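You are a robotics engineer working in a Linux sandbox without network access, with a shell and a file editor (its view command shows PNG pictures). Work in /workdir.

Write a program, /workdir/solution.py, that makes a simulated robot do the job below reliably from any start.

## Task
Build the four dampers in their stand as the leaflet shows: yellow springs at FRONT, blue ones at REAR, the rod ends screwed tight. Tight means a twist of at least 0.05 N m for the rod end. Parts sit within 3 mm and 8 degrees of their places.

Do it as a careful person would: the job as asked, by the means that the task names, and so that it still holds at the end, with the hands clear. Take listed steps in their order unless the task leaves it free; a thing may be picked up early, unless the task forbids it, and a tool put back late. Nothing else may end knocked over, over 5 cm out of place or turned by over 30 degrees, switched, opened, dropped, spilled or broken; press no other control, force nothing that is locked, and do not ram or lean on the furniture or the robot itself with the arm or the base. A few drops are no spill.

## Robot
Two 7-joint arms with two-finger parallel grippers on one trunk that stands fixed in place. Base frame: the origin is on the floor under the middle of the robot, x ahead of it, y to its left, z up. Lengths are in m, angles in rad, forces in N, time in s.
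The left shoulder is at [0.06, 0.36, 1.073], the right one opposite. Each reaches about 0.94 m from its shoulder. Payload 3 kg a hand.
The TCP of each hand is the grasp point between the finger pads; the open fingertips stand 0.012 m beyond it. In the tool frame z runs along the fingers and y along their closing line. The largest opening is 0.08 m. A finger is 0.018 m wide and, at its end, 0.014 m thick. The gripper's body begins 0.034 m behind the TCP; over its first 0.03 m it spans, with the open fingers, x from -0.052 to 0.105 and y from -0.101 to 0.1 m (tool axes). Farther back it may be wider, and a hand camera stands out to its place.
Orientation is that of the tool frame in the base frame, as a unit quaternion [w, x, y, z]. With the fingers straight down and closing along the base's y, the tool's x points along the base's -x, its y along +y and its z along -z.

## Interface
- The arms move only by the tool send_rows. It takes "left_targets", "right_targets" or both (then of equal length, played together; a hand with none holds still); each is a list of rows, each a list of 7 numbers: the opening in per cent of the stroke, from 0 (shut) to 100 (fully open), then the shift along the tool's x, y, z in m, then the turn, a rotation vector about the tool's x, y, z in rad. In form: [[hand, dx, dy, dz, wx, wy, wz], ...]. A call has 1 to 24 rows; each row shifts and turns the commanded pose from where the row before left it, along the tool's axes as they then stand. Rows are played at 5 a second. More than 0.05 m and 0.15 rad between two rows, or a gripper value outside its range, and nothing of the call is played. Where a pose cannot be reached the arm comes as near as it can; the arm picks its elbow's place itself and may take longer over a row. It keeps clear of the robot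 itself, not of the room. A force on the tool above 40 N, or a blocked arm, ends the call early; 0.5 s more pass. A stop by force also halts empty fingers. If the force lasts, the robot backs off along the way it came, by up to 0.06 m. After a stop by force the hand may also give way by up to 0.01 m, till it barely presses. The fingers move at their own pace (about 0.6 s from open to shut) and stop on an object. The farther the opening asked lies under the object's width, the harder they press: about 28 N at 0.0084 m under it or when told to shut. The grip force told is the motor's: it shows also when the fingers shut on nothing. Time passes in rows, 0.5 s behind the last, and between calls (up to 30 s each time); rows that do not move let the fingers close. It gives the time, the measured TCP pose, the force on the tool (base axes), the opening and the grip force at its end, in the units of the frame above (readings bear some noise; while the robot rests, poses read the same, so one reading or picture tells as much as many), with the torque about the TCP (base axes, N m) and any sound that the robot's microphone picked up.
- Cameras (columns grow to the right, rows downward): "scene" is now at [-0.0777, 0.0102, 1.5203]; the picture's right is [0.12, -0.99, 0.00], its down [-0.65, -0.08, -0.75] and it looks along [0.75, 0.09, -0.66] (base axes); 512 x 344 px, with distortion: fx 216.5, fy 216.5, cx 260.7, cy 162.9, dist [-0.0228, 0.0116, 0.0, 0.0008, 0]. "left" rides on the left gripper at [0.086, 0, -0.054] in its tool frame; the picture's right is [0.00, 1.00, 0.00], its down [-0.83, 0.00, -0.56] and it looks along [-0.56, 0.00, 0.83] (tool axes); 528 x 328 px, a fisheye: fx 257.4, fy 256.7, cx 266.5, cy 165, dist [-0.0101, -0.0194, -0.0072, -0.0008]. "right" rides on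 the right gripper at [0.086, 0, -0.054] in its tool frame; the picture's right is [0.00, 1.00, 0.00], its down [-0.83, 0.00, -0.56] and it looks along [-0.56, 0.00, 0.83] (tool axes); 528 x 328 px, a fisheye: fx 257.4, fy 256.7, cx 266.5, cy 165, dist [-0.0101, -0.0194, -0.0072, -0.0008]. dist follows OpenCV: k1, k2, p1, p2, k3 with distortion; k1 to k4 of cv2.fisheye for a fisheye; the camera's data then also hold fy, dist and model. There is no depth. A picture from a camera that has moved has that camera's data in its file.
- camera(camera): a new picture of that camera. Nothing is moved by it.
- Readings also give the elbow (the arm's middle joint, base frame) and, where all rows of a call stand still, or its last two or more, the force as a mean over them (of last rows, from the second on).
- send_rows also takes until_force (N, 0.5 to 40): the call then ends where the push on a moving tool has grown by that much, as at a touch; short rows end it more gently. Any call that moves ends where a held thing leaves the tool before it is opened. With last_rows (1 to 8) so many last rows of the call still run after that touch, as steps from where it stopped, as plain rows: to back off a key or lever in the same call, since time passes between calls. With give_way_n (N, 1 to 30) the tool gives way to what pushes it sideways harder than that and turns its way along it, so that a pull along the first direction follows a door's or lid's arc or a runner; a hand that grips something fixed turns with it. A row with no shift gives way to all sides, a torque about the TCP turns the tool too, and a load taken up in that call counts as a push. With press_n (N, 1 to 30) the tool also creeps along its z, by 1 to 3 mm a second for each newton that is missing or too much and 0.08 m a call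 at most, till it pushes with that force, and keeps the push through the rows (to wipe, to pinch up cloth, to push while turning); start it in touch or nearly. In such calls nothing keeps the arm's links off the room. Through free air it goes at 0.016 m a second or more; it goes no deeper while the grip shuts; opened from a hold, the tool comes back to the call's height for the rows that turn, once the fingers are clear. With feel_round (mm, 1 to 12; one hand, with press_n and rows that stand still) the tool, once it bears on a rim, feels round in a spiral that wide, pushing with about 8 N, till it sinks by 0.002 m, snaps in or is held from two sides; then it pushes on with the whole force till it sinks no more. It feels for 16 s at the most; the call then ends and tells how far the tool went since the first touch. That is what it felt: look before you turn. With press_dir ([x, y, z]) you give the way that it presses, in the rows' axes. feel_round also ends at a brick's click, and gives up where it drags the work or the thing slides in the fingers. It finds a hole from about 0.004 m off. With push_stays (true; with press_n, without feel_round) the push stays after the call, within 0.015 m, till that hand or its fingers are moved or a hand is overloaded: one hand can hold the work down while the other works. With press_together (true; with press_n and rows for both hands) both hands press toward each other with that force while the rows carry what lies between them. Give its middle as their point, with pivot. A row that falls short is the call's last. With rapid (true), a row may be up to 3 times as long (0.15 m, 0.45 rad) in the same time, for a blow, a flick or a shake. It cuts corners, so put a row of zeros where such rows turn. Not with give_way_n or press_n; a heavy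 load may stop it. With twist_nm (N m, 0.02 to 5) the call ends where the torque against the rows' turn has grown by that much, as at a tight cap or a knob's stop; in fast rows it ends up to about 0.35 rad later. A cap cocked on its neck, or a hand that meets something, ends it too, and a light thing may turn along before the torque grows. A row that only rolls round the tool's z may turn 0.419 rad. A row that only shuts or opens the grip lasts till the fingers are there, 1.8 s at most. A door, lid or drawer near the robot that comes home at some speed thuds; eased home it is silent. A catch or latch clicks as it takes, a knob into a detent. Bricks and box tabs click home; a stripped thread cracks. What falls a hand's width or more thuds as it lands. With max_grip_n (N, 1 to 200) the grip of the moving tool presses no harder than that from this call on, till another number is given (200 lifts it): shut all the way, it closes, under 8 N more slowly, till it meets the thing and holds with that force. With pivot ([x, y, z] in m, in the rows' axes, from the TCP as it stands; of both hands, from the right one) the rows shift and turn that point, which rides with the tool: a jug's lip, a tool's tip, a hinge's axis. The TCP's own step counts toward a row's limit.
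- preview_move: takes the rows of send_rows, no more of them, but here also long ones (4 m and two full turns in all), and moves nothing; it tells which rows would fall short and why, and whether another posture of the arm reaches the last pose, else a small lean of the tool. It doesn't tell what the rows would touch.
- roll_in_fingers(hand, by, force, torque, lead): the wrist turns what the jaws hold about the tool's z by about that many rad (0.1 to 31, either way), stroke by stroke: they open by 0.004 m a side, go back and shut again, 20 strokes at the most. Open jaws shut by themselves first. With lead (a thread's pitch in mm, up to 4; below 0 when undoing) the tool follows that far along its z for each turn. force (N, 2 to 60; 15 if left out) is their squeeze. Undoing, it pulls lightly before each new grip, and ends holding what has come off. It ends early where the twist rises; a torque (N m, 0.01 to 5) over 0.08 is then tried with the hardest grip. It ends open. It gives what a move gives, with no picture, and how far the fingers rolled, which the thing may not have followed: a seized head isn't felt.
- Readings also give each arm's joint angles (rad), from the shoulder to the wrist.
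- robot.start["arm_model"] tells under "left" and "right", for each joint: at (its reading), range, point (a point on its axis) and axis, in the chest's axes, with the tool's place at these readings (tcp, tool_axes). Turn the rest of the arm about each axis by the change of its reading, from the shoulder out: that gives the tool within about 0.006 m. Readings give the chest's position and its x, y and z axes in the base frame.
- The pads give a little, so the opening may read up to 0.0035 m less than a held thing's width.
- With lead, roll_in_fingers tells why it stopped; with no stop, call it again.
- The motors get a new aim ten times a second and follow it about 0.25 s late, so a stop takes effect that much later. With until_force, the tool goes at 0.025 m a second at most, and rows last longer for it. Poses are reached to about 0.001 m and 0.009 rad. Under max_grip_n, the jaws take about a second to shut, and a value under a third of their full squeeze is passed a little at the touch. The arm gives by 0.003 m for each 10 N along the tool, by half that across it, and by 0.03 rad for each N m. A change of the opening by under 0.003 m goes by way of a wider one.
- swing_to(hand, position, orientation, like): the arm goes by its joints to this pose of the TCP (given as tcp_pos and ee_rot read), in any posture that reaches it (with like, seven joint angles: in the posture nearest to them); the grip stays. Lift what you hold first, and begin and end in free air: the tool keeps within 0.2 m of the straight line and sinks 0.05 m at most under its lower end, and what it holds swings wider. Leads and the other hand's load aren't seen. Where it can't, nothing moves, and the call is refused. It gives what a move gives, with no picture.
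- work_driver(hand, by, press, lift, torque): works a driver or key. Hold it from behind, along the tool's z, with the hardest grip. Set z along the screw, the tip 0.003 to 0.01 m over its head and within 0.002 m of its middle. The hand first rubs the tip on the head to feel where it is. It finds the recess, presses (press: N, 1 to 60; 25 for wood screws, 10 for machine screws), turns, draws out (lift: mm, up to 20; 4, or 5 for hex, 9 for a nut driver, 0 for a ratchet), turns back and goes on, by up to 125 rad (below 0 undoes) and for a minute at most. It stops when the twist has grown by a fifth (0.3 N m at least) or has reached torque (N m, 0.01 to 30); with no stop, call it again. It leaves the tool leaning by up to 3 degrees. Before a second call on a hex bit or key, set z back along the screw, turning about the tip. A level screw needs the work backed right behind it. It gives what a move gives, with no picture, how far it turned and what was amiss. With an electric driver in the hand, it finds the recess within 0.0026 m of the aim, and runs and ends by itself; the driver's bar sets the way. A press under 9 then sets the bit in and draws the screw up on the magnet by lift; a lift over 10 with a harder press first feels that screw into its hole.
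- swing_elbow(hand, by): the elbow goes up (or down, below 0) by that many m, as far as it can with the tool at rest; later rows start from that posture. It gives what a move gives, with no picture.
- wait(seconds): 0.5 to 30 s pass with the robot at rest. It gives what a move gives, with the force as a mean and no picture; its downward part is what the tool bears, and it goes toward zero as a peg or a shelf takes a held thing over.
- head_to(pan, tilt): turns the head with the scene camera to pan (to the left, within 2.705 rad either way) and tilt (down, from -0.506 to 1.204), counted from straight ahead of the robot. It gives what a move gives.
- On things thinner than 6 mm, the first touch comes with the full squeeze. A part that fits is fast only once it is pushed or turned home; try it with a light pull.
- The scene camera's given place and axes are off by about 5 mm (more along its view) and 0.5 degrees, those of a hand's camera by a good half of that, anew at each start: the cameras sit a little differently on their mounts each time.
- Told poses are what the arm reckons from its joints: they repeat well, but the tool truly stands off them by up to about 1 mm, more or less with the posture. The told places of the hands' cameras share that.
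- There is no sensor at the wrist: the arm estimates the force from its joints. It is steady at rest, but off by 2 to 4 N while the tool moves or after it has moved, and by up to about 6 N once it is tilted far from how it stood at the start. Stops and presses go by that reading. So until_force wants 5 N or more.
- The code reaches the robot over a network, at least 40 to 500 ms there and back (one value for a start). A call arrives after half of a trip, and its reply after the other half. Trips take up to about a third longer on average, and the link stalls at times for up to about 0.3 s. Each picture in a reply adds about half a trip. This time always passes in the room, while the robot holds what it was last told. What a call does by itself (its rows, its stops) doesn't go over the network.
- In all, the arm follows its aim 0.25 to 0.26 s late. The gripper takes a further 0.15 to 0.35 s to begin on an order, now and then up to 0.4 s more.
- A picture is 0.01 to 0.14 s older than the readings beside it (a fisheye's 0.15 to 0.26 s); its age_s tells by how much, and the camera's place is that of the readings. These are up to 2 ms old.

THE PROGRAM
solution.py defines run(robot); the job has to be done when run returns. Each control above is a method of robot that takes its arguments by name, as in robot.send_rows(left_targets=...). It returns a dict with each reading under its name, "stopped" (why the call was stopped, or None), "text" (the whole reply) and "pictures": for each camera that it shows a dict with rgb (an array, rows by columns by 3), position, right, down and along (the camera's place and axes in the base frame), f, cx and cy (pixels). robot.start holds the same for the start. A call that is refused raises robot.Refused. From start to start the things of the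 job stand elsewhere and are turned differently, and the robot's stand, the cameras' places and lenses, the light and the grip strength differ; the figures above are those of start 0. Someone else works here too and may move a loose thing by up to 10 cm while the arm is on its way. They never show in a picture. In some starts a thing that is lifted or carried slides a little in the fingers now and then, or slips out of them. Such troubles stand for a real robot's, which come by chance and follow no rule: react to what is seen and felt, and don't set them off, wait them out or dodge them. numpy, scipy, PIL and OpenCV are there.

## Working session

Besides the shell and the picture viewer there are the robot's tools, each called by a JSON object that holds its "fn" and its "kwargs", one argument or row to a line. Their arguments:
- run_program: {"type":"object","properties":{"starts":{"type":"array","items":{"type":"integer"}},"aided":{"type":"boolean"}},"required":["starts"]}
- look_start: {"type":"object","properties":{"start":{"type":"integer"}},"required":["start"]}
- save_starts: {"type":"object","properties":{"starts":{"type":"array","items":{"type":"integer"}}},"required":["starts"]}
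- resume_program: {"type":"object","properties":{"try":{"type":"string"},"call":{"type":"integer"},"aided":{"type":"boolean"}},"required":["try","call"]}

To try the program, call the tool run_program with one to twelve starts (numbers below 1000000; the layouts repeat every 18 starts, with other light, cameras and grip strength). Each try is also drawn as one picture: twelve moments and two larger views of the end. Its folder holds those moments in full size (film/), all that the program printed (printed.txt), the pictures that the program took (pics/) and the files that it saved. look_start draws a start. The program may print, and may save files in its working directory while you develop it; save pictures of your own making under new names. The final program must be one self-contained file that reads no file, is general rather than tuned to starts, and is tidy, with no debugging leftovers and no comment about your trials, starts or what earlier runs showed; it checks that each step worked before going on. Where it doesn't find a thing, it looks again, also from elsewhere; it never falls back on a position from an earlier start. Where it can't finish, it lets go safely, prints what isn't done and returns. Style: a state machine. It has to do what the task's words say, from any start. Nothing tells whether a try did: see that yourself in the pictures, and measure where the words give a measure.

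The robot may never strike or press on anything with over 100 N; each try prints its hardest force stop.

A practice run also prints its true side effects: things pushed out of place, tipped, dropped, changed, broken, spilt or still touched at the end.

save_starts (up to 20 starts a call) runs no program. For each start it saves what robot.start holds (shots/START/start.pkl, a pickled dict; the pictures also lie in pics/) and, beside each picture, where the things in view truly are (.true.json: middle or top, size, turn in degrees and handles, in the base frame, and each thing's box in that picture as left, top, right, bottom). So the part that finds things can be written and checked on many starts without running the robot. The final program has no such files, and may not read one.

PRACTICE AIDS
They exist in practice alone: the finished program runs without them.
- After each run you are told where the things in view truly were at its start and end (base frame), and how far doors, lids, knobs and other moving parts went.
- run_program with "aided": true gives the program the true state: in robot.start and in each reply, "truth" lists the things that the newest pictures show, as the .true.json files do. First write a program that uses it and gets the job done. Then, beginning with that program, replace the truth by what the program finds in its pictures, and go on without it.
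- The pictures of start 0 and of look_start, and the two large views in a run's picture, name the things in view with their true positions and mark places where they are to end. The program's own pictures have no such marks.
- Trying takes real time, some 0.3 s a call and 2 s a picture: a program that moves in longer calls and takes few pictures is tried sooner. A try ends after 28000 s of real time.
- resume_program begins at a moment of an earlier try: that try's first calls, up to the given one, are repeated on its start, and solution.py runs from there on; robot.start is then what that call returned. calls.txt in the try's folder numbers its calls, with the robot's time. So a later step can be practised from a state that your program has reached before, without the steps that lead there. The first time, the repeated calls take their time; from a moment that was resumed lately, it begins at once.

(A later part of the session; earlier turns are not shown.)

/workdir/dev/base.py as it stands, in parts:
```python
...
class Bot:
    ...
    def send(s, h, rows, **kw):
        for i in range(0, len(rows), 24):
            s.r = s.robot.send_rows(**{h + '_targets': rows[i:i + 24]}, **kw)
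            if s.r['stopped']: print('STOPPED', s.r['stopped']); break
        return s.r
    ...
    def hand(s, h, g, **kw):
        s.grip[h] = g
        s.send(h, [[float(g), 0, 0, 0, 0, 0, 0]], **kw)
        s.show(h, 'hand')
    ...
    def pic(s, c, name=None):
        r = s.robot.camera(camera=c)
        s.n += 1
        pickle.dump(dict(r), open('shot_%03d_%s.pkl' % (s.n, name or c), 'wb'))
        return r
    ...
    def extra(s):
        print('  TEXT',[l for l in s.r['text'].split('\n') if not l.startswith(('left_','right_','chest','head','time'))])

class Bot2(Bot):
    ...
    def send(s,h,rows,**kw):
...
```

```bash
cd /workdir; head -6 runs/013_start0/printed.txt | cut -c1-220; grep -A12 "turned 8" runs/013_start0/printed.txt | cut -c1-220; tail -32 runs/013_start0/calls.txt | awk '{printf $2" "}'
```

```text
hand right t=408.0 [0.7661, -0.0488, 0.8631] F [0.6, 0.8, 0.6] T [-0.24, -0.08, 0.1] w 0.0189 0.1
move right t=409.8 [ 0.7651 -0.0488  0.8697] err mm [-0.6  0.5 -2.8] rot [-0.0017 -0.0011 -0.0018] F [-0.1, 0.2, -1.6] T [-0.04, -0.02, 0.08] w 0.0189 0.0 []
move right t=410.9 [ 0.766  -0.0492  0.8613] err mm [ 0.3  0.1 -1.2] rot [-0.0028  0.0005 -0.0018] F [0.2, 0.2, -1.4] T [-0.02, 0.18, -0.03] w 0.0189 0.0 []
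STOPPED stopped in row 1 (right hand): the held thing left the tool; the commanded pose is now the measured one
hand right t=412.9 [0.7661, -0.0491, 0.8614] F [0.4, -0.1, -1.6] T [0.05, 0.12, 0.1] w 0.024 0.0
shut [ 0.4  0.2 -1.1] w 0.024 0.0 Fz -1.6 Tz 0.1 body [0.765, -0.049, 0.797] -90.0 0 end [0.765, -0.049, 0.856] -112.0 0 
turned 8 [-0.2 -0.1 -0.8] w 0.0093 1.4 Fz -1.2 Tz -0.04 body [0.765, -0.049, 0.798] -95.0 0 end [0.765, -0.049, 0.853] 79.0 0 
hand right t=493.9 [0.7656, -0.0494, 0.859] F [0.1, 0.9, -1.6] T [-0.27, 0.03, 0.05] w 0.0195 0.1
move right t=497.3 [ 0.766  -0.0497  0.8586] err mm [ 0.3 -0.4 -0.8] rot [ 0.0044  0.0006 -0.0062] F [1.6, 0.2, -0.4] T [-0.03, 0.15, -0.14] w 0.0195 0.0 []
hand right t=498.7 [0.7678, -0.0508, 0.8592] F [5.8, -0.1, -0.5] T [-0.1, -0.48, -0.04] w 0.0081 0.0
  part 9 11 [-3.6  1.1 -0.5] w 0.0075 0.0 Fz 1.9 Tz 0.01 body [0.766, -0.048, 0.798] -90.0 2 end [0.765, -0.046, 0.853] -109.0 4 
hand right t=513.3 [0.759, -0.0468, 0.8595] F [-4.3, 1.2, 0.9] T [0.07, 0.78, 0.07] w 0.0186 0.1
move right t=516.7 [ 0.7657 -0.0486  0.8585] err mm [ 0.   0.7 -0.5] rot [ 0.0094  0.0039 -0.0062] F [0.5, -0.5, -2.7] T [0.22, -0.06, 0.14] w 0.0195 0.0 []
hand right t=518.1 [0.7657, -0.0486, 0.8585] F [0.7, -0.5, -2.6] T [0.15, 0.06, 0.02] w 0.009 0.1
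  part 10 11 [-0.2  0.6 -1. ] w 0.009 0.0 Fz -1.3 Tz 0.03 body [0.778, -0.054, 0.8] -91.0 18 end [0.793, -0.059, 0.852] -110.0 18 
hand right t=532.0 [0.7655, -0.0486, 0.8581] F [0.9, 0.2, -1.2] T [0.06, 0.04, -0.06] w 0.0189 0.0
TILT [-0.2  0.7 -0.6] w 0.0189 0.0 Fz -1.2 Tz -0.06 body [0.778, -0.054, 0.799] -91.0 18 end [0.794, -0.059, 0.852] -110.0 18 
                                                                                                                                                                                                                            
496.3 497.3 498.7 499.7 500.7 501.7 502.7 503.7 504.6 505.7 506.7 507.6 508.7 509.8 510.8 513.3 515.7 516.7 518.1 519.1 520.0 521.0 522.2 523.2 524.2 525.4 526.4 527.5 528.6 529.6 530.6 532.0 
```

```bash
cd /workdir && ls && ls dev runs && cat dev/base.py && cat dev/e7.py
```

```text
crop.py
dev
mont.py
pics
runs
shots
show.sh
solution.py
start0
tmp
dev:
ba.py
base.py
cam.py
e1.py
e2.py
e3.py
e4.py
e5.py
e6.py
e7.py
fit_stand.py

runs:
002_start0
003_start0
004_start0
005_start0
006_start0
007_start0
008_start0
009_start0
010_start0
011_start0
012_start0
013_start0
import numpy as np, cv2, pickle, os
from scipy.spatial.transform import Rotation as Rot

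def pose(r, h):
    q = r[h + '_ee_rot']
    return np.array(r[h + '_tcp_pos'], float), Rot.from_quat([q[1], q[2], q[3], q[0]]).as_matrix()

DOWN = np.diag([-1.0, 1.0, -1.0])
def orient(yaw=0.0, pitch=0.0):
    """pitch>0: fingers point away from the robot"""
    return Rot.from_euler('z', yaw).as_matrix() @ Rot.from_euler('y', -pitch).as_matrix() @ DOWN

class Bot:
    def __init__(s, robot):
        s.robot = robot; s.r = robot.start
        s.grip = {h: min(100, s.r[h + '_gripper_width'] / 0.08 * 100) if s.r[h+'_grasp_force']<2 else 0 for h in ('left', 'right')}
        s.n = 0
    def rows(s, h, p, R=None, grip=None, step=0.04, astep=0.12, tail=0):
        p0, R0 = pose(s.r, h)
        if R is None: R = R0
        if grip is not None: s.grip[h] = grip
        w = Rot.from_matrix(R0.T @ R).as_rotvec(); d = np.asarray(p) - p0
        n = int(max(1, np.ceil(np.linalg.norm(d) / step), np.ceil(np.linalg.norm(w) / astep)))
        out = []
        for i in range(n):
            Ri = R0 @ Rot.from_rotvec(w * i / n).as_matrix()
            out.append([float(s.grip[h])] + (Ri.T @ d / n).tolist() + (w / n).tolist())
        return out + [[float(s.grip[h])] + [0.0] * 6] * tail
    def send(s, h, rows, **kw):
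        for i in range(0, len(rows), 24):
            s.r = s.robot.send_rows(**{h + '_targets': rows[i:i + 24]}, **kw)
            if s.r['stopped']: print('STOPPED', s.r['stopped']); break
        return s.r
    def move(s, h, p, R=None, grip=None, step=0.04, astep=0.12, tail=0, **kw):
        s.send(h, s.rows(h, p, R, grip, step, astep, tail), **kw)
        p1, R1 = pose(s.r, h)
        print('move', h, 't=%.1f' % s.r['time'], np.round(p1, 4), 'err mm', np.round((p1 - p) * 1e3, 1), 'rot', None if R is None else np.round(Rot.from_matrix(R1 @ R.T).as_rotvec(), 4), 'F', s.r[h + '_contact_force'], 'T', s.r[h+'_torque'], 'w', s.r[h + '_gripper_width'], s.r[h + '_grasp_force'], list(s.r['pictures']))
        return s.r
    def hand(s, h, g, **kw):
        s.grip[h] = g
        s.send(h, [[float(g), 0, 0, 0, 0, 0, 0]], **kw)
        s.show(h, 'hand')
    def show(s, h, tag=''):
        print(tag, h, 't=%.1f' % s.r['time'], s.r[h+'_tcp_pos'], 'F', s.r[h + '_contact_force'], 'T', s.r[h+'_torque'], 'w', s.r[h + '_gripper_width'], s.r[h + '_grasp_force'])
    def pic(s, c, name=None):
        r = s.robot.camera(camera=c)
        s.n += 1
        pickle.dump(dict(r), open('shot_%03d_%s.pkl' % (s.n, name or c), 'wb'))
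        return r
    def fine(s, h, p, R, tries=3):
        p=np.array(p,float)
        for i in range(tries):
            p0, R0 = pose(s.r, h)
            w = np.round(Rot.from_matrix(R0.T @ R).as_rotvec()/0.00873*0.9)*0.00873
            d = R0.T @ (p - p0); k = np.round(d/0.001)*0.001; f = d-k
            if np.abs(d[:2]).max()<0.00025 and abs(d[2])<0.0006 and not w.any(): break
            g=float(s.grip[h]); rows=[[g,*k,*w]]
            if np.abs(f[:2]).max()>0.00012:
                th=0.00873*17; a=np.round(np.array([f[1],-f[0]])/th/0.001)*0.001
                rows+=[[g,0,0,0,0,0,th],[g,*a,0,0,0,0],[g,0,0,0,0,0,-th],[g,*-a,0,0,0,0]]
            s.send(h,[[float(x) for x in r] for r in rows]+[[g,0,0,0,0,0,0]])
            p1,R1=pose(s.r,h)
            print('  fine',np.round(d*1e3,2),'->',np.round(R0.T@(p-p1)*1e3,2),np.round(Rot.from_matrix(R1.T @ R).as_rotvec()*1e3))
    def down(s,h,dz,n,**kw):
        for i in range(n):
            p0,R0=pose(s.r,h)
            s.send(h,[[float(s.grip[h]),*map(float,R0.T@[0,0,-dz]),0,0,0]]+[[float(s.grip[h]),0,0,0,0,0,0]]*2,**kw); s.show(h,'  down')
            if s.r[h+'_contact_force'][2]>6: break
    def truth(s,name,near,cam=None):
        r=s.pic(cam) if cam else s.r
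        T=[t for t in r['truth'] if name in t['name']]
        t=min(T,key=lambda t:np.linalg.norm(np.array(t['centre'][:2])-near[:2])) if T else None
        print('  TRUTH',t and (t['name'],t['centre'],t['yaw'],t['tilt'],t['foot_top_z']))
    def extra(s):
        print('  TEXT',[l for l in s.r['text'].split('\n') if not l.startswith(('left_','right_','chest','head','time'))])

class Bot2(Bot):
    def __init__(s,robot):
        Bot.__init__(s,robot); s.cmd={h:pose(s.r,h) for h in ('left','right')}
    def rows(s,h,p,R=None,grip=None,step=0.04,astep=0.12,tail=0):
        p0,R0=s.cmd[h]
        if R is None: R=R0
        if grip is not None: s.grip[h]=grip
        w = Rot.from_matrix(R0.T @ R).as_rotvec(); d = np.asarray(p) - p0
        n = int(max(1, np.ceil(np.linalg.norm(d) / step), np.ceil(np.linalg.norm(w) / astep)))
        out=[];pc,Rc=p0,R0
        for i in range(1,n+1):
            a=np.round(Rc.T@(p0+d*i/n-pc),4); b=np.round(Rot.from_matrix(Rc.T@R0@Rot.from_rotvec(w*i/n).as_matrix()).as_rotvec(),4)
            pc,Rc=pc+Rc@a,Rc@Rot.from_rotvec(b).as_matrix(); out.append([float(s.grip[h])]+a.tolist()+b.tolist())
        return out+[[float(s.grip[h])]+[0.0]*6]*tail
    def send(s,h,rows,**kw):
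        Bot.send(s,h,rows,**kw)
        pc,Rc=s.cmd[h]
        for r in rows: pc,Rc=pc+Rc@np.round(r[1:4],4),Rc@Rot.from_rotvec(np.round(r[4:],4)).as_matrix()
        pm,Rm=pose(s.r,h)
        if s.r['stopped'] or 'press_n' in kw: pc,Rc=pm,Rm
        elif np.linalg.norm(s.r[h+'_contact_force'])<4:
            pc=pm+Rm@np.clip(Rm.T@(pc-pm),[-.00055,-.00055,-.001],[.00055,.00055,.003]); Rc=Rm@Rot.from_rotvec(np.clip(Rot.from_matrix(Rm.T@Rc).as_rotvec(),-.0055,.0055)).as_matrix()
        s.cmd[h]=(pc,Rc); return s.r
    def fine(s,h,p,R,tries=3):
        p=np.array(p,float); g=float(s.grip[h]); o=[]
        for i in range(tries+1):
            p0,R0=pose(s.r,h); d=R0.T@(p-p0); o.append(np.round(d*1e3,2).tolist())
            if np.abs(d[:2]).max()<0.0002 or i==tries: break
            th=0.1; a=np.array([d[1],-d[0]])/th
            rows=s.rows(h,p,R)+[[g,0,0,0,0,0,th],[g,*a,0,0,0,0],[g,0,0,0,0,0,-th],[g,*(-a-d[:2]),0,0,0,0]]
            s.send(h,[[float(x) for x in r] for r in rows]+[[g,0,0,0,0,0,0]])
        print('  fine',o)
def run(robot):
    b = Bot2(robot)
    h='right'
    S=np.array([0.7657,-0.0493]); z=0.8625; yaw0=1.19
    b.pic(h)
    def st():
        T={t['name'][-3:]:t for t in b.r['truth'] if np.linalg.norm(np.array(t['centre'][:2])-S)<0.045}
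        return T['ody'],T['end']
    def tr(tag):
        o,e=st(); print(tag,np.round((np.array(b.r['right_tcp_pos'])-[*S,z])*1e3,1),'w',b.r['right_gripper_width'],b.r['right_grasp_force'],'Fz',b.r['right_contact_force'][2],'Tz',b.r['right_torque'][2],'body',o['centre'],o['yaw'],o['tilt'],'end',e['centre'],e['yaw'],e['tilt'],b.r.get('sound',''))
    b.hand(h,24); b.move(h,[*S,z+0.01],orient(yaw0,0))
    G=11.0
    for i in range(16):
        b.move(h,[*S,z],orient(yaw0,0)); b.hand(h,G,max_grip_n=200)
        if i==0: tr('shut')
        if i<9:
            b.send(h,[[G,0,0,0.0001*(k%3==0),0,0,np.pi/12] for k in range(12)]); tr('turned %d'%i)
        else:
            for j in range(12):
                b.send(h,[[G,0,0,0.0001*(j%3==0),0,0,np.pi/12]])
                if j==11 or b.r['right_gripper_width']>0.0098: tr('  part %d %d'%(i,j))
                if b.r['right_gripper_width']>0.012: break
        if b.r['right_gripper_width']>0.012:
            for k in range(3): b.r=robot.wait(seconds=2); tr('wait')
            b.pic(h); b.hand(h,24)
            for k in range(3): b.r=robot.wait(seconds=2); tr('open')
            b.pic(h); break
        z=max(z-0.00035,0.8585)
        b.hand(h,24)
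        if st()[0]['tilt']>2: tr('TILT'); break
        b.send(h,[[24.,0,0,0,0,0,-np.pi/8]]*8)
    print(' '*3000)
```

```bash
cd /workdir && cat dev/cam.py dev/ba.py dev/fit_stand.py show.sh mont.py crop.py
```

```text
import numpy as np, cv2, pickle, json
from scipy.spatial.transform import Rotation as Rot
class View:
    def __init__(s, p, corr=None):
        s.p=p; s.rgb=p['rgb']
        R=np.array([p['right'],p['down'],p['along']],float).T
        u,_,vt=np.linalg.svd(R); s.R0=u@vt; s.c0=np.array(p['position'],float)
        s.f=np.array([p['f'],p['fy']]); s.pp=np.array([p['cx'],p['cy']]); s.k=np.array(p['dist']); s.fish=p['model']=='fisheye'
        s.set(np.zeros(6) if corr is None else corr)
    def set(s,corr):
        s.c=s.c0+s.R0@corr[:3]; s.R=s.R0@Rot.from_rotvec(corr[3:6]).as_matrix()
    def proj(s,P):
        return s.projc((np.asarray(P,float)-s.c)@s.R)
    def projc(s,q):
        if s.fish:
            r=np.hypot(q[...,0],q[...,1])+1e-12; t=np.arctan2(r,q[...,2]); t2=np.minimum(t,1.25)**2;k=s.k
            d=t*(1+t2*(k[0]+t2*(k[1]+t2*(k[2]+t2*k[3]))))
            return q[...,:2]*(d/r)[...,None]*s.f+s.pp
        x=q[...,0]/q[...,2];y=q[...,1]/q[...,2];r2=x*x+y*y;k=s.k;g=1+r2*(k[0]+r2*(k[1]+r2*k[4]))
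        return np.stack([x*g+2*k[2]*x*y+k[3]*(r2+2*x*x),y*g+k[2]*(r2+2*y*y)+2*k[3]*x*y],-1)*s.f+s.pp
    def rayc(s,uv):
        m=(np.asarray(uv,float)-s.pp)/s.f; d=np.linalg.norm(m,axis=-1)+1e-12; t=d.copy();k=s.k
        for _ in range(12):
            t2=t*t; t=d/(1+t2*(k[0]+t2*(k[1]+t2*(k[2]+t2*k[3]))))
        return np.concatenate([m*(np.sin(t)/d)[...,None],np.cos(t)[...,None]],-1)
    def ray(s,uv): return s.rayc(uv)@s.R.T
    def onz(s,uv,z):
        r=s.ray(uv); return s.c+r*((z-s.c[2])/r[...,2])[...,None]
    def sample(s,P,interp=cv2.INTER_CUBIC):
        uv=s.proj(P).astype(np.float32); return cv2.remap(s.rgb,uv[...,0],uv[...,1],interp)
    def ortho(s,z,x0,x1,y0,y1,res):
        X,Y=np.meshgrid(np.arange(x1,x0,-res),np.arange(y1,y0,-res),indexing='ij')
        return s.sample(np.stack([X,Y,np.full_like(X,z)],-1))
def load(png):
    p=json.load(open(png[:-4]+'.json')); p['rgb']=cv2.imread(png)[...,::-1].copy(); return View(p)
import sys; sys.path[:0]=['dev','.']
from cam import *; import glob
from scipy.optimize import least_squares
np.set_printoptions(suppress=True,linewidth=200,precision=2)
def grid(im,a0,b0,res,step,sa=-1,sb=-1):
    im=im.copy()
    for k in range(-2000,2000):
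        v=k*step; i=int(round((v-a0)*sa/res)); j=int(round((v-b0)*sb/res))
        if 0<=i<im.shape[0]: cv2.line(im,(0,i),(8,i),(0,255,255)); cv2.putText(im,'%d'%round(v*1e3),(9,i+4),0,0.35,(0,255,255))
        if 0<=j<im.shape[1]: cv2.line(im,(j,0),(j,8),(0,255,255)); cv2.putText(im,'%d'%round(v*1e3),(j-8,18),0,0.35,(0,255,255))
    return im
def gam(im,g=0.6): return (255*(im/255.)**g).astype(np.uint8)[...,::-1].copy()
def prep(v):
    if not hasattr(v,'img'):
        v.img=cv2.GaussianBlur(v.rgb.astype(np.float32),(0,0),0.6)
        h,w=v.rgb.shape[:2]; U,V=np.meshgrid(np.arange(w),np.arange(h))
        v.ok=(np.hypot(U-v.pp[0],V-v.pp[1])<255)&(U>3)&(V>3)&(U<w-4)&(V<h-4)&~((V>228)&(np.abs(U-v.pp[0])>80))
def search(v,uv,n,rng,sign):
    prep(v)
    t=np.arange(-rng-1,rng+1.01,0.25)
    q=(uv[:,None]+t[None,:,None]*n[:,None]).astype(np.float32)
    s=cv2.remap(v.img,q[...,0],q[...,1],cv2.INTER_CUBIC)
    g=s[:,4:]-s[:,:-4]; t=t[2:-2]
    m=np.linalg.norm(g,axis=-1)/1.732; m=np.where(sign[:,None]!=0,sign[:,None]*g.mean(-1),m)
    k=np.argmax(m[:,1:-1]*((m[:,1:-1]>=m[:,2:])&(m[:,1:-1]>=m[:,:-2])),1)+1; i=np.arange(len(k))
    a,b,c=m[i,k-1],m[i,k],m[i,k+1]
    d=t[k]+0.25*np.clip(0.5*(a-c)/(a-2*b+c-1e-9),-1,1)
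    h,w=v.ok.shape
    ok=v.ok[np.clip(uv[:,1].round().astype(int),0,h-1),np.clip(uv[:,0].round().astype(int),0,w-1)]&(b>3)&(b>=a)&(b>=c)
    return uv+d[:,None]*n, ok*np.minimum(b/12,1)
def box_edges(cam,c,half,step=0.003,top_only=False):
    """silhouette of a box in local axes: unit coords"""
    out=[]
    rel=cam-c
    for ax in range(3):
        a,b=[k for k in range(3) if k!=ax]
        for sa in(-1,1):
            for sb in(-1,1):
                va,vb=sa*rel[a]>half[a],sb*rel[b]>half[b]
                if top_only:
                    if not(b==2 and sb==1) or va: continue
                elif va==vb: continue
                n=max(2,int(2*half[ax]/step)); U=np.zeros((n,3)); U[:,ax]=np.linspace(-.8,.8,n); U[:,a]=sa;U[:,b]=sb
                T=np.zeros((n,3));T[:,ax]=1; N=np.zeros((n,3)); N[:,a]=sa;N[:,b]=sb
                out.append((U,T,N))
    return [np.vstack(o) for o in zip(*out)]
def normals(v,P,T,N):
    uv=v.proj(P); t=v.proj(P+1e-4*T)-uv; o=v.proj(P+1e-4*N)-uv
    n=np.stack([-t[:,1],t[:,0]],1); n/=np.linalg.norm(n,axis=1)[:,None]+1e-12
    return uv,n*np.where((n*o).sum(1)<0,-1,1)[:,None]
def side(v,xy,z0,z1,half=0.018,res=0.00012,step=0.005):
    d=np.array([xy[0]-v.c[0],xy[1]-v.c[1],0]); d/=np.linalg.norm(d); r=np.array([d[1],-d[0],0])
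    Z,S=np.meshgrid(np.arange(z1,z0,-res),np.arange(-half,half,res),indexing='ij')
    P=np.array([xy[0],xy[1],0])+S[...,None]*r+Z[...,None]*np.array([0,0,1])
    im=grid(gam(v.sample(P)),z1,-half,res,step,-1,1)
    cv2.putText(im,'cz %.0f d %.0f'%(v.c[2]*1e3,1e3*np.hypot(*(v.c[:2]-xy))),(40,im.shape[0]-4),0,0.4,(0,0,255))
    return im
from ba import *
def fit(V,x0,free_dims=True,jit=0.3e-3,verbose=True):
    nv=len(V)
    x=np.r_[x0,0.058,0.0125,0.0145,0.013,0.042,0.127,0.042,np.zeros(6),np.zeros(6*nv)]; xp=x.copy()
    sig=np.r_[[1,1,1,1],[0.01 if free_dims else 1e-6]*7,[3e-3]*3,[0.006]*3,([jit]*3+[jit*2]*3)*nv]
    def world(x,kind,U):
        L=np.where(kind[:,None]<4,U*[x[5],x[6],x[7]/2]+np.c_[0*kind,(1.5-kind)*x[4],0*kind-x[7]/2],np.c_[np.where(U[:,0]>0,x[8],x[10])*U[:,0],U[:,1]*x[9],0*kind-x[7]])
        return L@Rot.from_euler('z',x[3]).as_matrix().T+x[:3]
    for rng in (9,6,4,2,1.5,1.5):
        D=[]
        for j,v in enumerate(V):
            v.set(x[11:17]+x[17+6*j:23+6*j]); cam=v.c-x[:3]; L=[]
            for k in range(5):
                U,T,N=box_edges(cam,np.array([0,(1.5-k)*x[4],-x[7]/2]),[x[5],x[6],x[7]/2]) if k<4 else box_edges(cam,np.array([0,0,-x[7]-.002]),[x[8],x[9],.002],0.006,True)
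                L.append((np.full(len(U),k),U,T,N))
            kind,U,T,N=[np.concatenate(o) for o in zip(*L)]
            uv,n=normals(v,world(x,kind,U),T,N); q,w=search(v,uv,n,rng,(kind<4)*1.0); m=w>0
            D.append((kind[m],U[m],n[m],q[m],w[m]))
        def res(x,split=False):
            o=[]
            for j,(v,(kind,U,n,q,w)) in enumerate(zip(V,D)):
                v.set(x[11:17]+x[17+6*j:23+6*j]); e=((v.proj(world(x,kind,U))-q)*n).sum(1)
                s=rng/5; o.append(e if split else w*np.sign(e)*s*np.sqrt(np.log1p((e/s)**2))/0.5)
            return o if split else np.concatenate(o+[(x-xp)/sig])
        x=least_squares(res,x,x_scale=1e-3,max_nfev=6).x
    if verbose:
        print('pose',x[:4]*1e3,'dims',x[4:11]*1e3,'mount',x[11:17]*1e3)
        for j,e in enumerate(res(x,True)): print('  ',len(e),'%.2f'%np.median(np.abs(e)),x[17+6*j:23+6*j]*1e3)
    return x
if __name__=='__main__':
    F=sorted(glob.glob('runs/004_start0/pics/*_right.png')); V=[load(F[i]) for i in (1,7,8,9,10,11,12,13,14,15)]
    xr=fit(V,[0.765,0.036,0.758,0])
    F=sorted(glob.glob('runs/004_start0/pics/*_left.png')); V=[load(F[i]) for i in (1,7,8,9,10,11,12,13,14,15,16)]
    xl=fit(V,[0.765,0.036,0.758,0])
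    pickle.dump({'left':xl[11:17],'right':xr[11:17]},open('tmp/mount0.pkl','wb'))
#!/bin/bash
R=${1:-$(ls -d runs/* | tail -1)}
grep -v "^ *$" $R/printed.txt | sed -e 's/ rot \[[^]]*\]//' -e 's/ \[\]$//' -e 's/ left / /;s/ right / /' | grep -v ^move | cut -c1-${2:-400}
import sys, cv2, numpy as np
def mont(files, out, cols=2, scale=1.0, rot=False):
    ims=[cv2.imread(f) if isinstance(f,str) else f for f in files]
    if rot: ims=[i[::-1,::-1] for i in ims]
    ims=[cv2.resize(i,None,fx=scale,fy=scale,interpolation=cv2.INTER_CUBIC) for i in ims]
    h=max(i.shape[0] for i in ims); w=max(i.shape[1] for i in ims)
    rows=(len(ims)+cols-1)//cols
    M=np.zeros((rows*h,cols*w,3),np.uint8)
    for k,i in enumerate(ims):
        M[k//cols*h:k//cols*h+i.shape[0],k%cols*w:k%cols*w+i.shape[1]]=i
        if isinstance(files[k],str): cv2.putText(M,files[k][-34:],(k%cols*w+2,k//cols*h+12),0,0.4,(0,255,255),1)
    cv2.imwrite(out,M)
if __name__=='__main__':
    mont(sys.argv[5:],sys.argv[1],int(sys.argv[2]),float(sys.argv[3]),sys.argv[4]=='1')
import sys,cv2,numpy as np
from mont import mont
def crop(f):
    im=cv2.imread(f)[::-1,::-1][0:230,130:394]; im=(255*(im/255.)**0.7).astype(np.uint8).copy(); cv2.putText(im,f.split('/')[-1],(2,225),0,0.35,(0,255,255)); return im
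mont([crop(f) for f in sys.argv[3:]],'tmp/a.png',int(sys.argv[1]),float(sys.argv[2]))
```

```bash
cd /workdir && ./show.sh runs/013_start0 220 | tail -50; tail -60 runs/013_start0/calls.txt | cut -c1-220; ls runs/013_start0 runs/013_start0/film runs/013_start0/pics
```

```text
hand t=408.0 [0.7661, -0.0488, 0.8631] F [0.6, 0.8, 0.6] T [-0.24, -0.08, 0.1] w 0.0189 0.1
STOPPED stopped in row 1 (right hand): the held thing the tool; the commanded pose is now the measured one
hand t=412.9 [0.7661, -0.0491, 0.8614] F [0.4, -0.1, -1.6] T [0.05, 0.12, 0.1] w 0.024 0.0
shut [ 0.4  0.2 -1.1] w 0.024 0.0 Fz -1.6 Tz 0.1 body [0.765, -0.049, 0.797] -90.0 0 end [0.765, -0.049, 0.856] -112.0 0 
turned 0 [ 0.2 -0.3 -2.9] w 0.0093 2.4 Fz 0.1 Tz 0.06 body [0.766, -0.049, 0.798] -94.0 1 end [0.766, -0.048, 0.856] 80.0 1 
hand t=418.6 [0.7659, -0.0498, 0.8595] F [1.1, -0.2, -0.9] T [-0.17, 0.21, -0.15] w 0.0195 0.0
hand t=424.2 [0.7657, -0.0489, 0.8621] F [0.5, 0.0, 1.0] T [-0.04, 0.04, 0.13] w 0.0096 2.1
turned 1 [-0.5  0.6 -1.1] w 0.0093 1.6 Fz -1.6 Tz 0.06 body [0.765, -0.049, 0.798] -96.0 1 end [0.765, -0.048, 0.855] -100.0 1 
hand t=428.8 [0.7652, -0.0488, 0.8611] F [0.9, 0.6, -1.3] T [-0.17, 0.1, 0.09] w 0.0195 0.1
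hand t=433.6 [0.7655, -0.049, 0.8608] F [0.4, 1.0, -1.6] T [-0.09, 0.12, -0.01] w 0.0093 1.7
turned 2 [-0.2  0.1 -1.1] w 0.0093 1.6 Fz -1.2 Tz -0.1 body [0.765, -0.049, 0.798] -95.0 1 end [0.766, -0.048, 0.855] 80.0 1 
hand t=438.2 [0.7652, -0.0492, 0.8608] F [1.0, 0.4, -0.9] T [-0.2, 0.3, 0.11] w 0.0195 0.2
hand t=442.8 [0.7659, -0.049, 0.8607] F [-0.9, 0.4, -0.3] T [-0.1, -0.21, 0.09] w 0.0093 1.6
turned 3 [-0.6  0.2 -1. ] w 0.0093 2.1 Fz -1.4 Tz 0.17 body [0.765, -0.049, 0.798] -95.0 1 end [0.765, -0.048, 0.855] -100.0 1 
hand t=447.4 [0.7652, -0.0493, 0.8605] F [-0.4, 1.1, -1.9] T [-0.23, -0.04, 0.09] w 0.0195 0.0
hand t=452.1 [0.7658, -0.0495, 0.8606] F [0.0, 0.6, 0.1] T [-0.17, 0.17, 0.06] w 0.0093 1.1
turned 4 [-0.6 -0.2 -0.9] w 0.0093 2.0 Fz -2.3 Tz -0.01 body [0.765, -0.049, 0.798] -95.0 0 end [0.765, -0.049, 0.854] 79.0 0 
hand t=456.8 [0.7652, -0.0495, 0.8603] F [-0.2, 0.4, -2.7] T [-0.07, 0.11, 0.01] w 0.0195 0.1
hand t=461.5 [0.7657, -0.0492, 0.8603] F [1.3, -0.3, -1.7] T [-0.17, 0.28, -0.04] w 0.0093 1.5
turned 5 [-0.5 -0.3 -0.9] w 0.0093 1.2 Fz -0.6 Tz 0.05 body [0.765, -0.049, 0.798] -95.0 0 end [0.765, -0.048, 0.854] -101.0 0 
hand t=466.1 [0.7652, -0.0496, 0.8599] F [0.5, 0.4, -0.9] T [-0.18, -0.02, 0.03] w 0.0195 0.0
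hand t=470.8 [0.7657, -0.0497, 0.8596] F [1.0, 0.1, -0.5] T [-0.13, 0.17, -0.15] w 0.0093 1.9
turned 6 [-0.2 -0.1 -0.9] w 0.0093 2.1 Fz -0.6 Tz -0.02 body [0.765, -0.049, 0.798] -95.0 0 end [0.765, -0.049, 0.853] 79.0 0 
hand t=475.4 [0.7657, -0.0497, 0.8596] F [1.1, 0.8, -0.9] T [-0.17, 0.12, -0.01] w 0.0195 0.0
hand t=480.1 [0.7659, -0.0493, 0.8594] F [0.2, 1.1, -2.3] T [-0.36, -0.16, 0.02] w 0.0093 1.4
turned 7 [ 0.  -0.2 -0.9] w 0.0093 1.7 Fz -0.9 Tz 0.1 body [0.765, -0.049, 0.798] -95.0 1 end [0.766, -0.049, 0.853] -101.0 1 
hand t=484.7 [0.7657, -0.0496, 0.8592] F [0.6, 1.5, -0.9] T [-0.09, 0.27, 0.02] w 0.0195 0.2
hand t=489.3 [0.7656, -0.0495, 0.8591] F [0.5, 1.0, -0.9] T [-0.12, 0.26, 0.04] w 0.0093 1.8
turned 8 [-0.2 -0.1 -0.8] w 0.0093 1.4 Fz -1.2 Tz -0.04 body [0.765, -0.049, 0.798] -95.0 0 end [0.765, -0.049, 0.853] 79.0 0 
hand t=493.9 [0.7656, -0.0494, 0.859] F [0.1, 0.9, -1.6] T [-0.27, 0.03, 0.05] w 0.0195 0.1
hand t=498.7 [0.7678, -0.0508, 0.8592] F [5.8, -0.1, -0.5] T [-0.1, -0.48, -0.04] w 0.0081 0.0
  part 9 11 [-3.6  1.1 -0.5] w 0.0075 0.0 Fz 1.9 Tz 0.01 body [0.766, -0.048, 0.798] -90.0 2 end [0.765, -0.046, 0.853] -109.0 4 
hand t=513.3 [0.759, -0.0468, 0.8595] F [-4.3, 1.2, 0.9] T [0.07, 0.78, 0.07] w 0.0186 0.1
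hand t=518.1 [0.7657, -0.0486, 0.8585] F [0.7, -0.5, -2.6] T [0.15, 0.06, 0.02] w 0.009 0.1
  part 10 11 [-0.2  0.6 -1. ] w 0.009 0.0 Fz -1.3 Tz 0.03 body [0.778, -0.054, 0.8] -91.0 18 end [0.793, -0.059, 0.852] -110.0 18 
hand t=532.0 [0.7655, -0.0486, 0.8581] F [0.9, 0.2, -1.2] T [0.06, 0.04, -0.06] w 0.0189 0.0
TILT [-0.2  0.7 -0.6] w 0.0189 0.0 Fz -1.2 Tz -0.06 body [0.778, -0.054, 0.799] -91.0 18 end [0.794, -0.059, 0.852] -110.0 18 
281 442.8 s send_rows
282 446.0 s send_rows
283 447.4 s send_rows
284 449.8 s send_rows
285 450.8 s send_rows
286 452.1 s send_rows
287 455.3 s send_rows
288 456.8 s send_rows
289 459.1 s send_rows
290 460.1 s send_rows
291 461.5 s send_rows
292 464.6 s send_rows
293 466.1 s send_rows
294 468.4 s send_rows
295 469.4 s send_rows
296 470.8 s send_rows
297 474.0 s send_rows
298 475.4 s send_rows
299 477.7 s send_rows
300 478.7 s send_rows
301 480.1 s send_rows
302 483.3 s send_rows
303 484.7 s send_rows
304 487.1 s send_rows
305 488.1 s send_rows
306 489.3 s send_rows
307 492.5 s send_rows
308 493.9 s send_rows
309 496.3 s send_rows
310 497.3 s send_rows
311 498.7 s send_rows
312 499.7 s send_rows
313 500.7 s send_rows
314 501.7 s send_rows
315 502.7 s send_rows
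316 503.7 s send_rows
317 504.6 s send_rows
318 505.7 s send_rows
319 506.7 s send_rows
320 507.6 s send_rows
321 508.7 s send_rows
322 509.8 s send_rows
323 510.8 s send_rows
324 513.3 s send_rows
325 515.7 s send_rows
326 516.7 s send_rows
327 518.1 s send_rows
328 519.1 s send_rows
329 520.0 s send_rows
330 521.0 s send_rows
331 522.2 s send_rows
332 523.2 s send_rows
333 524.2 s send_rows
334 525.4 s send_rows
335 526.4 s send_rows
336 527.5 s send_rows
337 528.6 s send_rows
338 529.6 s send_rows
339 530.6 s send_rows
340 532.0 s send_rows
runs/013_start0:
calls.txt
film
film.png
pics
printed.txt
shot_001_right.pkl
solution.py

runs/013_start0/film:
00_404s.png
01_427s.png
02_427s.png
03_451s.png
04_451s.png
05_475s.png
06_475s.png
07_501s.png
08_501s.png
09_528s.png
10_528s.png
11_532s.png

runs/013_start0/pics:
307_right.json
307_right.png
```

View /workdir/start0/pics/000_scene.png

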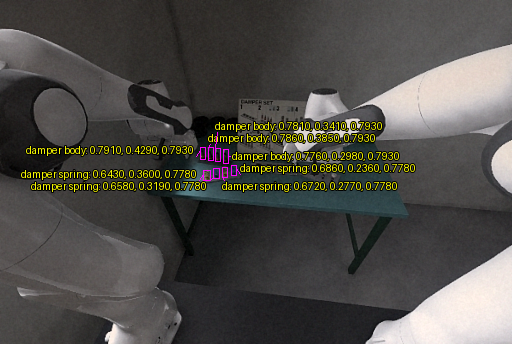

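```bash
cd /workdir && cat > dev/e8.py <<'EOF'
def run(robot):
    b = Bot2(robot)
    h='right'
    S=np.array([0.7657,-0.0493]); z=0.8594; yaw0=1.19
    def st():
        T={t['name'][-3:]:t for t in b.r['truth'] if np.linalg.norm(np.array(t['centre'][:2])-S)<0.045}
        return T['ody'],T['end']
    def tr(tag):
        o,e=st(); print(tag,np.round((np.array(b.r['right_tcp_pos'])-[*S,z])*1e3,1),'w',b.r['right_gripper_width'],b.r['right_grasp_force'],'F',b.r['right_contact_force'],'Tz',b.r['right_torque'][2],b.r['right_joint angles'],'body',o['centre'],o['yaw'],o['tilt'],'end',e['centre'],e['yaw'],e['tilt'],b.r.get('sound',''))
    tr('start')
    G=11.0
    b.hand(h,G,max_grip_n=200); tr('shut'); b.extra(); b.pic(h)
    for j in range(12):
        b.send(h,[[G,0,0,0.0001*(j%3==0),0,0,np.pi/12]]); tr('part %d'%j)
        if j%3==0: b.pic(h)
    print(' '*3000)
EOF
cat dev/base.py dev/e8.py > solution.py
```

```text
(no output)
```

{"fn": "resume_program", "kwargs": {
  "try": "013_start0",
  "call": 310,
  "aided": true
}}

```text
start 0: the program ran to its end; ended at 513 s after 18 calls; force stops 0; side effects: sk end0 is still touched; picture: runs/014_start0/film.png
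truly, at the start (base frame, m): damper body middle [0.791, 0.429, 0.793], turned -97.0 degrees; damper spring middle [0.643, 0.36, 0.778], turned -71.0 degrees; spring cup middle [0.78, -0.146, 0.758], turned -112.0 degrees; damper body middle [0.786, 0.385, 0.793], turned -97.0 degrees; damper spring middle [0.672, 0.277, 0.778], turned -71.0 degrees; spring cup middle [0.764, -0.187, 0.758], turned -112.0 degrees; damper body middle [0.781, 0.341, 0.793], turned -97.0 degrees; damper spring middle [0.686, 0.236, 0.778], turned -71.0 degrees; spring cup middle [0.747, -0.227, 0.758], turned -112.0 degrees; damper body middle [0.776, 0.298, 0.793], turned -97.0 degrees; damper spring middle [0.658, 0.319, 0.778], turned -71.0 degrees; spring cup middle [0.73, -0.268, 0.758], turned -112.0 degrees; rod end middle [0.74, -0.129, 0.765], turned -112.0 degrees; rod end middle [0.723, -0.17, 0.765], turned -112.0 degrees; rod end middle [0.706, -0.211, 0.765], turned -112.0 degrees; rod end middle [0.689, -0.251, 0.765], turned -112.0 degrees
truly, at the end (base frame, m): damper body middle [0.791, 0.429, 0.793], turned -97.0 degrees; damper spring middle [0.643, 0.36, 0.778], turned -71.0 degrees; spring cup middle [0.765, -0.047, 0.833], turned -88.0 degrees; damper body middle [0.786, 0.385, 0.793], turned -97.0 degrees; damper spring middle [0.765, 0.12, 0.804], turned -90.0 degrees; spring cup middle [0.765, 0.119, 0.832], turned -59.0 degrees; damper body middle [0.765, 0.119, 0.797], turned -90.0 degrees; damper spring middle [0.765, -0.048, 0.804], turned -110.0 degrees; spring cup middle [0.746, -0.227, 0.758], turned -112.0 degrees; damper body middle [0.766, -0.048, 0.798], turned -90.0 degrees; damper spring middle [0.658, 0.319, 0.778], turned -71.0 degrees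; spring cup middle [0.73, -0.268, 0.758], turned -112.0 degrees; rod end middle [0.765, -0.046, 0.853], turned -110.0 degrees; rod end middle [0.722, -0.17, 0.765], turned -112.0 degrees; rod end middle [0.705, -0.211, 0.765], turned -112.0 degrees; rod end middle [0.765, 0.119, 0.856], turned -146.0 degrees
```

```bash
cd /workdir && ./show.sh "" 300
```

```text
start [ 0.2 -0.6 -1. ] w 0.0195 0.1 F [1.6, 0.2, -0.4] Tz -0.14 [0.648, 1.014, -0.386, 1.101, 0.372, 1.089, -0.927] body [0.765, -0.049, 0.797] -95.0 0 end [0.765, -0.049, 0.853] 79.0 0 
hand t=498.7 [0.7679, -0.0507, 0.8591] F [5.8, -0.1, -0.5] T [-0.09, -0.5, -0.07] w 0.0081 0.1
shut [ 2.2 -1.4 -0.3] w 0.0081 0.1 F [5.8, -0.1, -0.5] Tz -0.07 [0.653, 1.011, -0.391, 1.112, 0.37, 1.068, -0.927] body [0.764, -0.05, 0.798] -90.0 1 end [0.764, -0.052, 0.853] 78.0 2 
  TEXT ["right joints allow a turn about the tool's z of: [3.142, -2.967]"]
part 0 [ 2.6 -1.4 -0.5] w 0.0078 0.1 F [4.1, -1.9, 0.0] Tz 0.09 [0.67, 1.025, -0.424, 1.1, 0.398, 1.084, -0.67] body [0.764, -0.05, 0.798] -90.0 1 end [0.765, -0.051, 0.853] 61.0 3 
part 1 [ 2.3 -2.8 -0.4] w 0.0078 0.1 F [3.3, -2.6, -1.9] Tz 0.11 [0.71, 1.044, -0.499, 1.091, 0.463, 1.107, -0.431] body [0.764, -0.05, 0.798] -90.0 1 end [0.764, -0.051, 0.853] 45.0 3 
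part 2 [ 1.3 -3.6 -0.2] w 0.0078 0.0 F [3.3, -3.6, -2.0] Tz 0.12 [0.731, 1.049, -0.532, 1.098, 0.489, 1.11, -0.182] body [0.764, -0.05, 0.798] -90.0 1 end [0.763, -0.051, 0.853] 29.0 3 
part 3 [ 1.  -3.9 -0.3] w 0.0078 0.1 F [1.7, -4.8, 0.5] Tz 0.1 [0.745, 1.061, -0.56, 1.087, 0.515, 1.127, 0.075] body [0.764, -0.049, 0.798] -90.0 1 end [0.764, -0.05, 0.853] 14.0 3 
part 4 [ 0.3 -3.9 -0.3] w 0.0075 0.1 F [0.7, -4.7, 0.4] Tz 0.03 [0.756, 1.073, -0.588, 1.075, 0.541, 1.148, 0.325] body [0.764, -0.049, 0.798] -90.0 1 end [0.763, -0.05, 0.853] -2.0 3 
part 5 [-0.6 -4.2 -0.5] w 0.0075 0.1 F [-2.0, -5.1, -0.6] Tz -0.08 [0.768, 1.082, -0.614, 1.072, 0.569, 1.161, 0.579] body [0.765, -0.049, 0.798] -90.0 1 end [0.764, -0.05, 0.853] -17.0 4 
part 6 [-1.1 -3.7 -0.5] w 0.0075 0.1 F [-3.4, -4.5, 2.3] Tz -0.05 [0.792, 1.11, -0.674, 1.052, 0.63, 1.194, 0.82] body [0.765, -0.049, 0.798] -90.0 1 end [0.764, -0.049, 0.853] -32.0 4 
part 7 [-1.9 -3.3 -0.5] w 0.0075 0.1 F [-4.6, -4.2, 0.5] Tz 0.06 [0.803, 1.115, -0.696, 1.052, 0.658, 1.204, 1.075] body [0.765, -0.048, 0.798] -90.0 1 end [0.764, -0.048, 0.853] -48.0 4 
part 8 [-2.6 -2.2 -0.5] w 0.0072 0.1 F [-6.8, -2.6, 2.8] Tz 0.15 [0.815, 1.124, -0.719, 1.054, 0.684, 1.208, 1.323] body [0.765, -0.048, 0.798] -90.0 1 end [0.764, -0.048, 0.853] -63.0 4 
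part 9 [-3.3 -1.3 -0.4] w 0.0075 0.0 F [-5.9, -1.4, 3.4] Tz 0.0 [0.826, 1.129, -0.738, 1.058, 0.714, 1.213, 1.574] body [0.765, -0.048, 0.798] -90.0 1 end [0.764, -0.047, 0.853] -79.0 4 
part 10 [-3.   0.5 -0.4] w 0.0072 0.1 F [-6.6, 0.4, 2.2] Tz 0.05 [0.845, 1.155, -0.794, 1.042, 0.773, 1.239, 1.826] body [0.766, -0.048, 0.798] -90.0 2 end [0.765, -0.046, 0.853] -95.0 4 
part 11 [-3.3  1.5 -0.3] w 0.0075 0.0 F [-6.2, 1.4, 2.3] Tz 0.16 [0.857, 1.159, -0.812, 1.051, 0.799, 1.239, 2.072] body [0.766, -0.048, 0.798] -90.0 2 end [0.765, -0.046, 0.853] -110.0 4 
```

```bash
cd /workdir && ls runs/014_start0/pics && python3 crop.py 3 2 runs/014_start0/pics/*.png
```

```text
361_right.json
361_right.png
363_right.json
363_right.png
368_right.json
368_right.png
372_right.json
372_right.png
376_right.json
376_right.png
```

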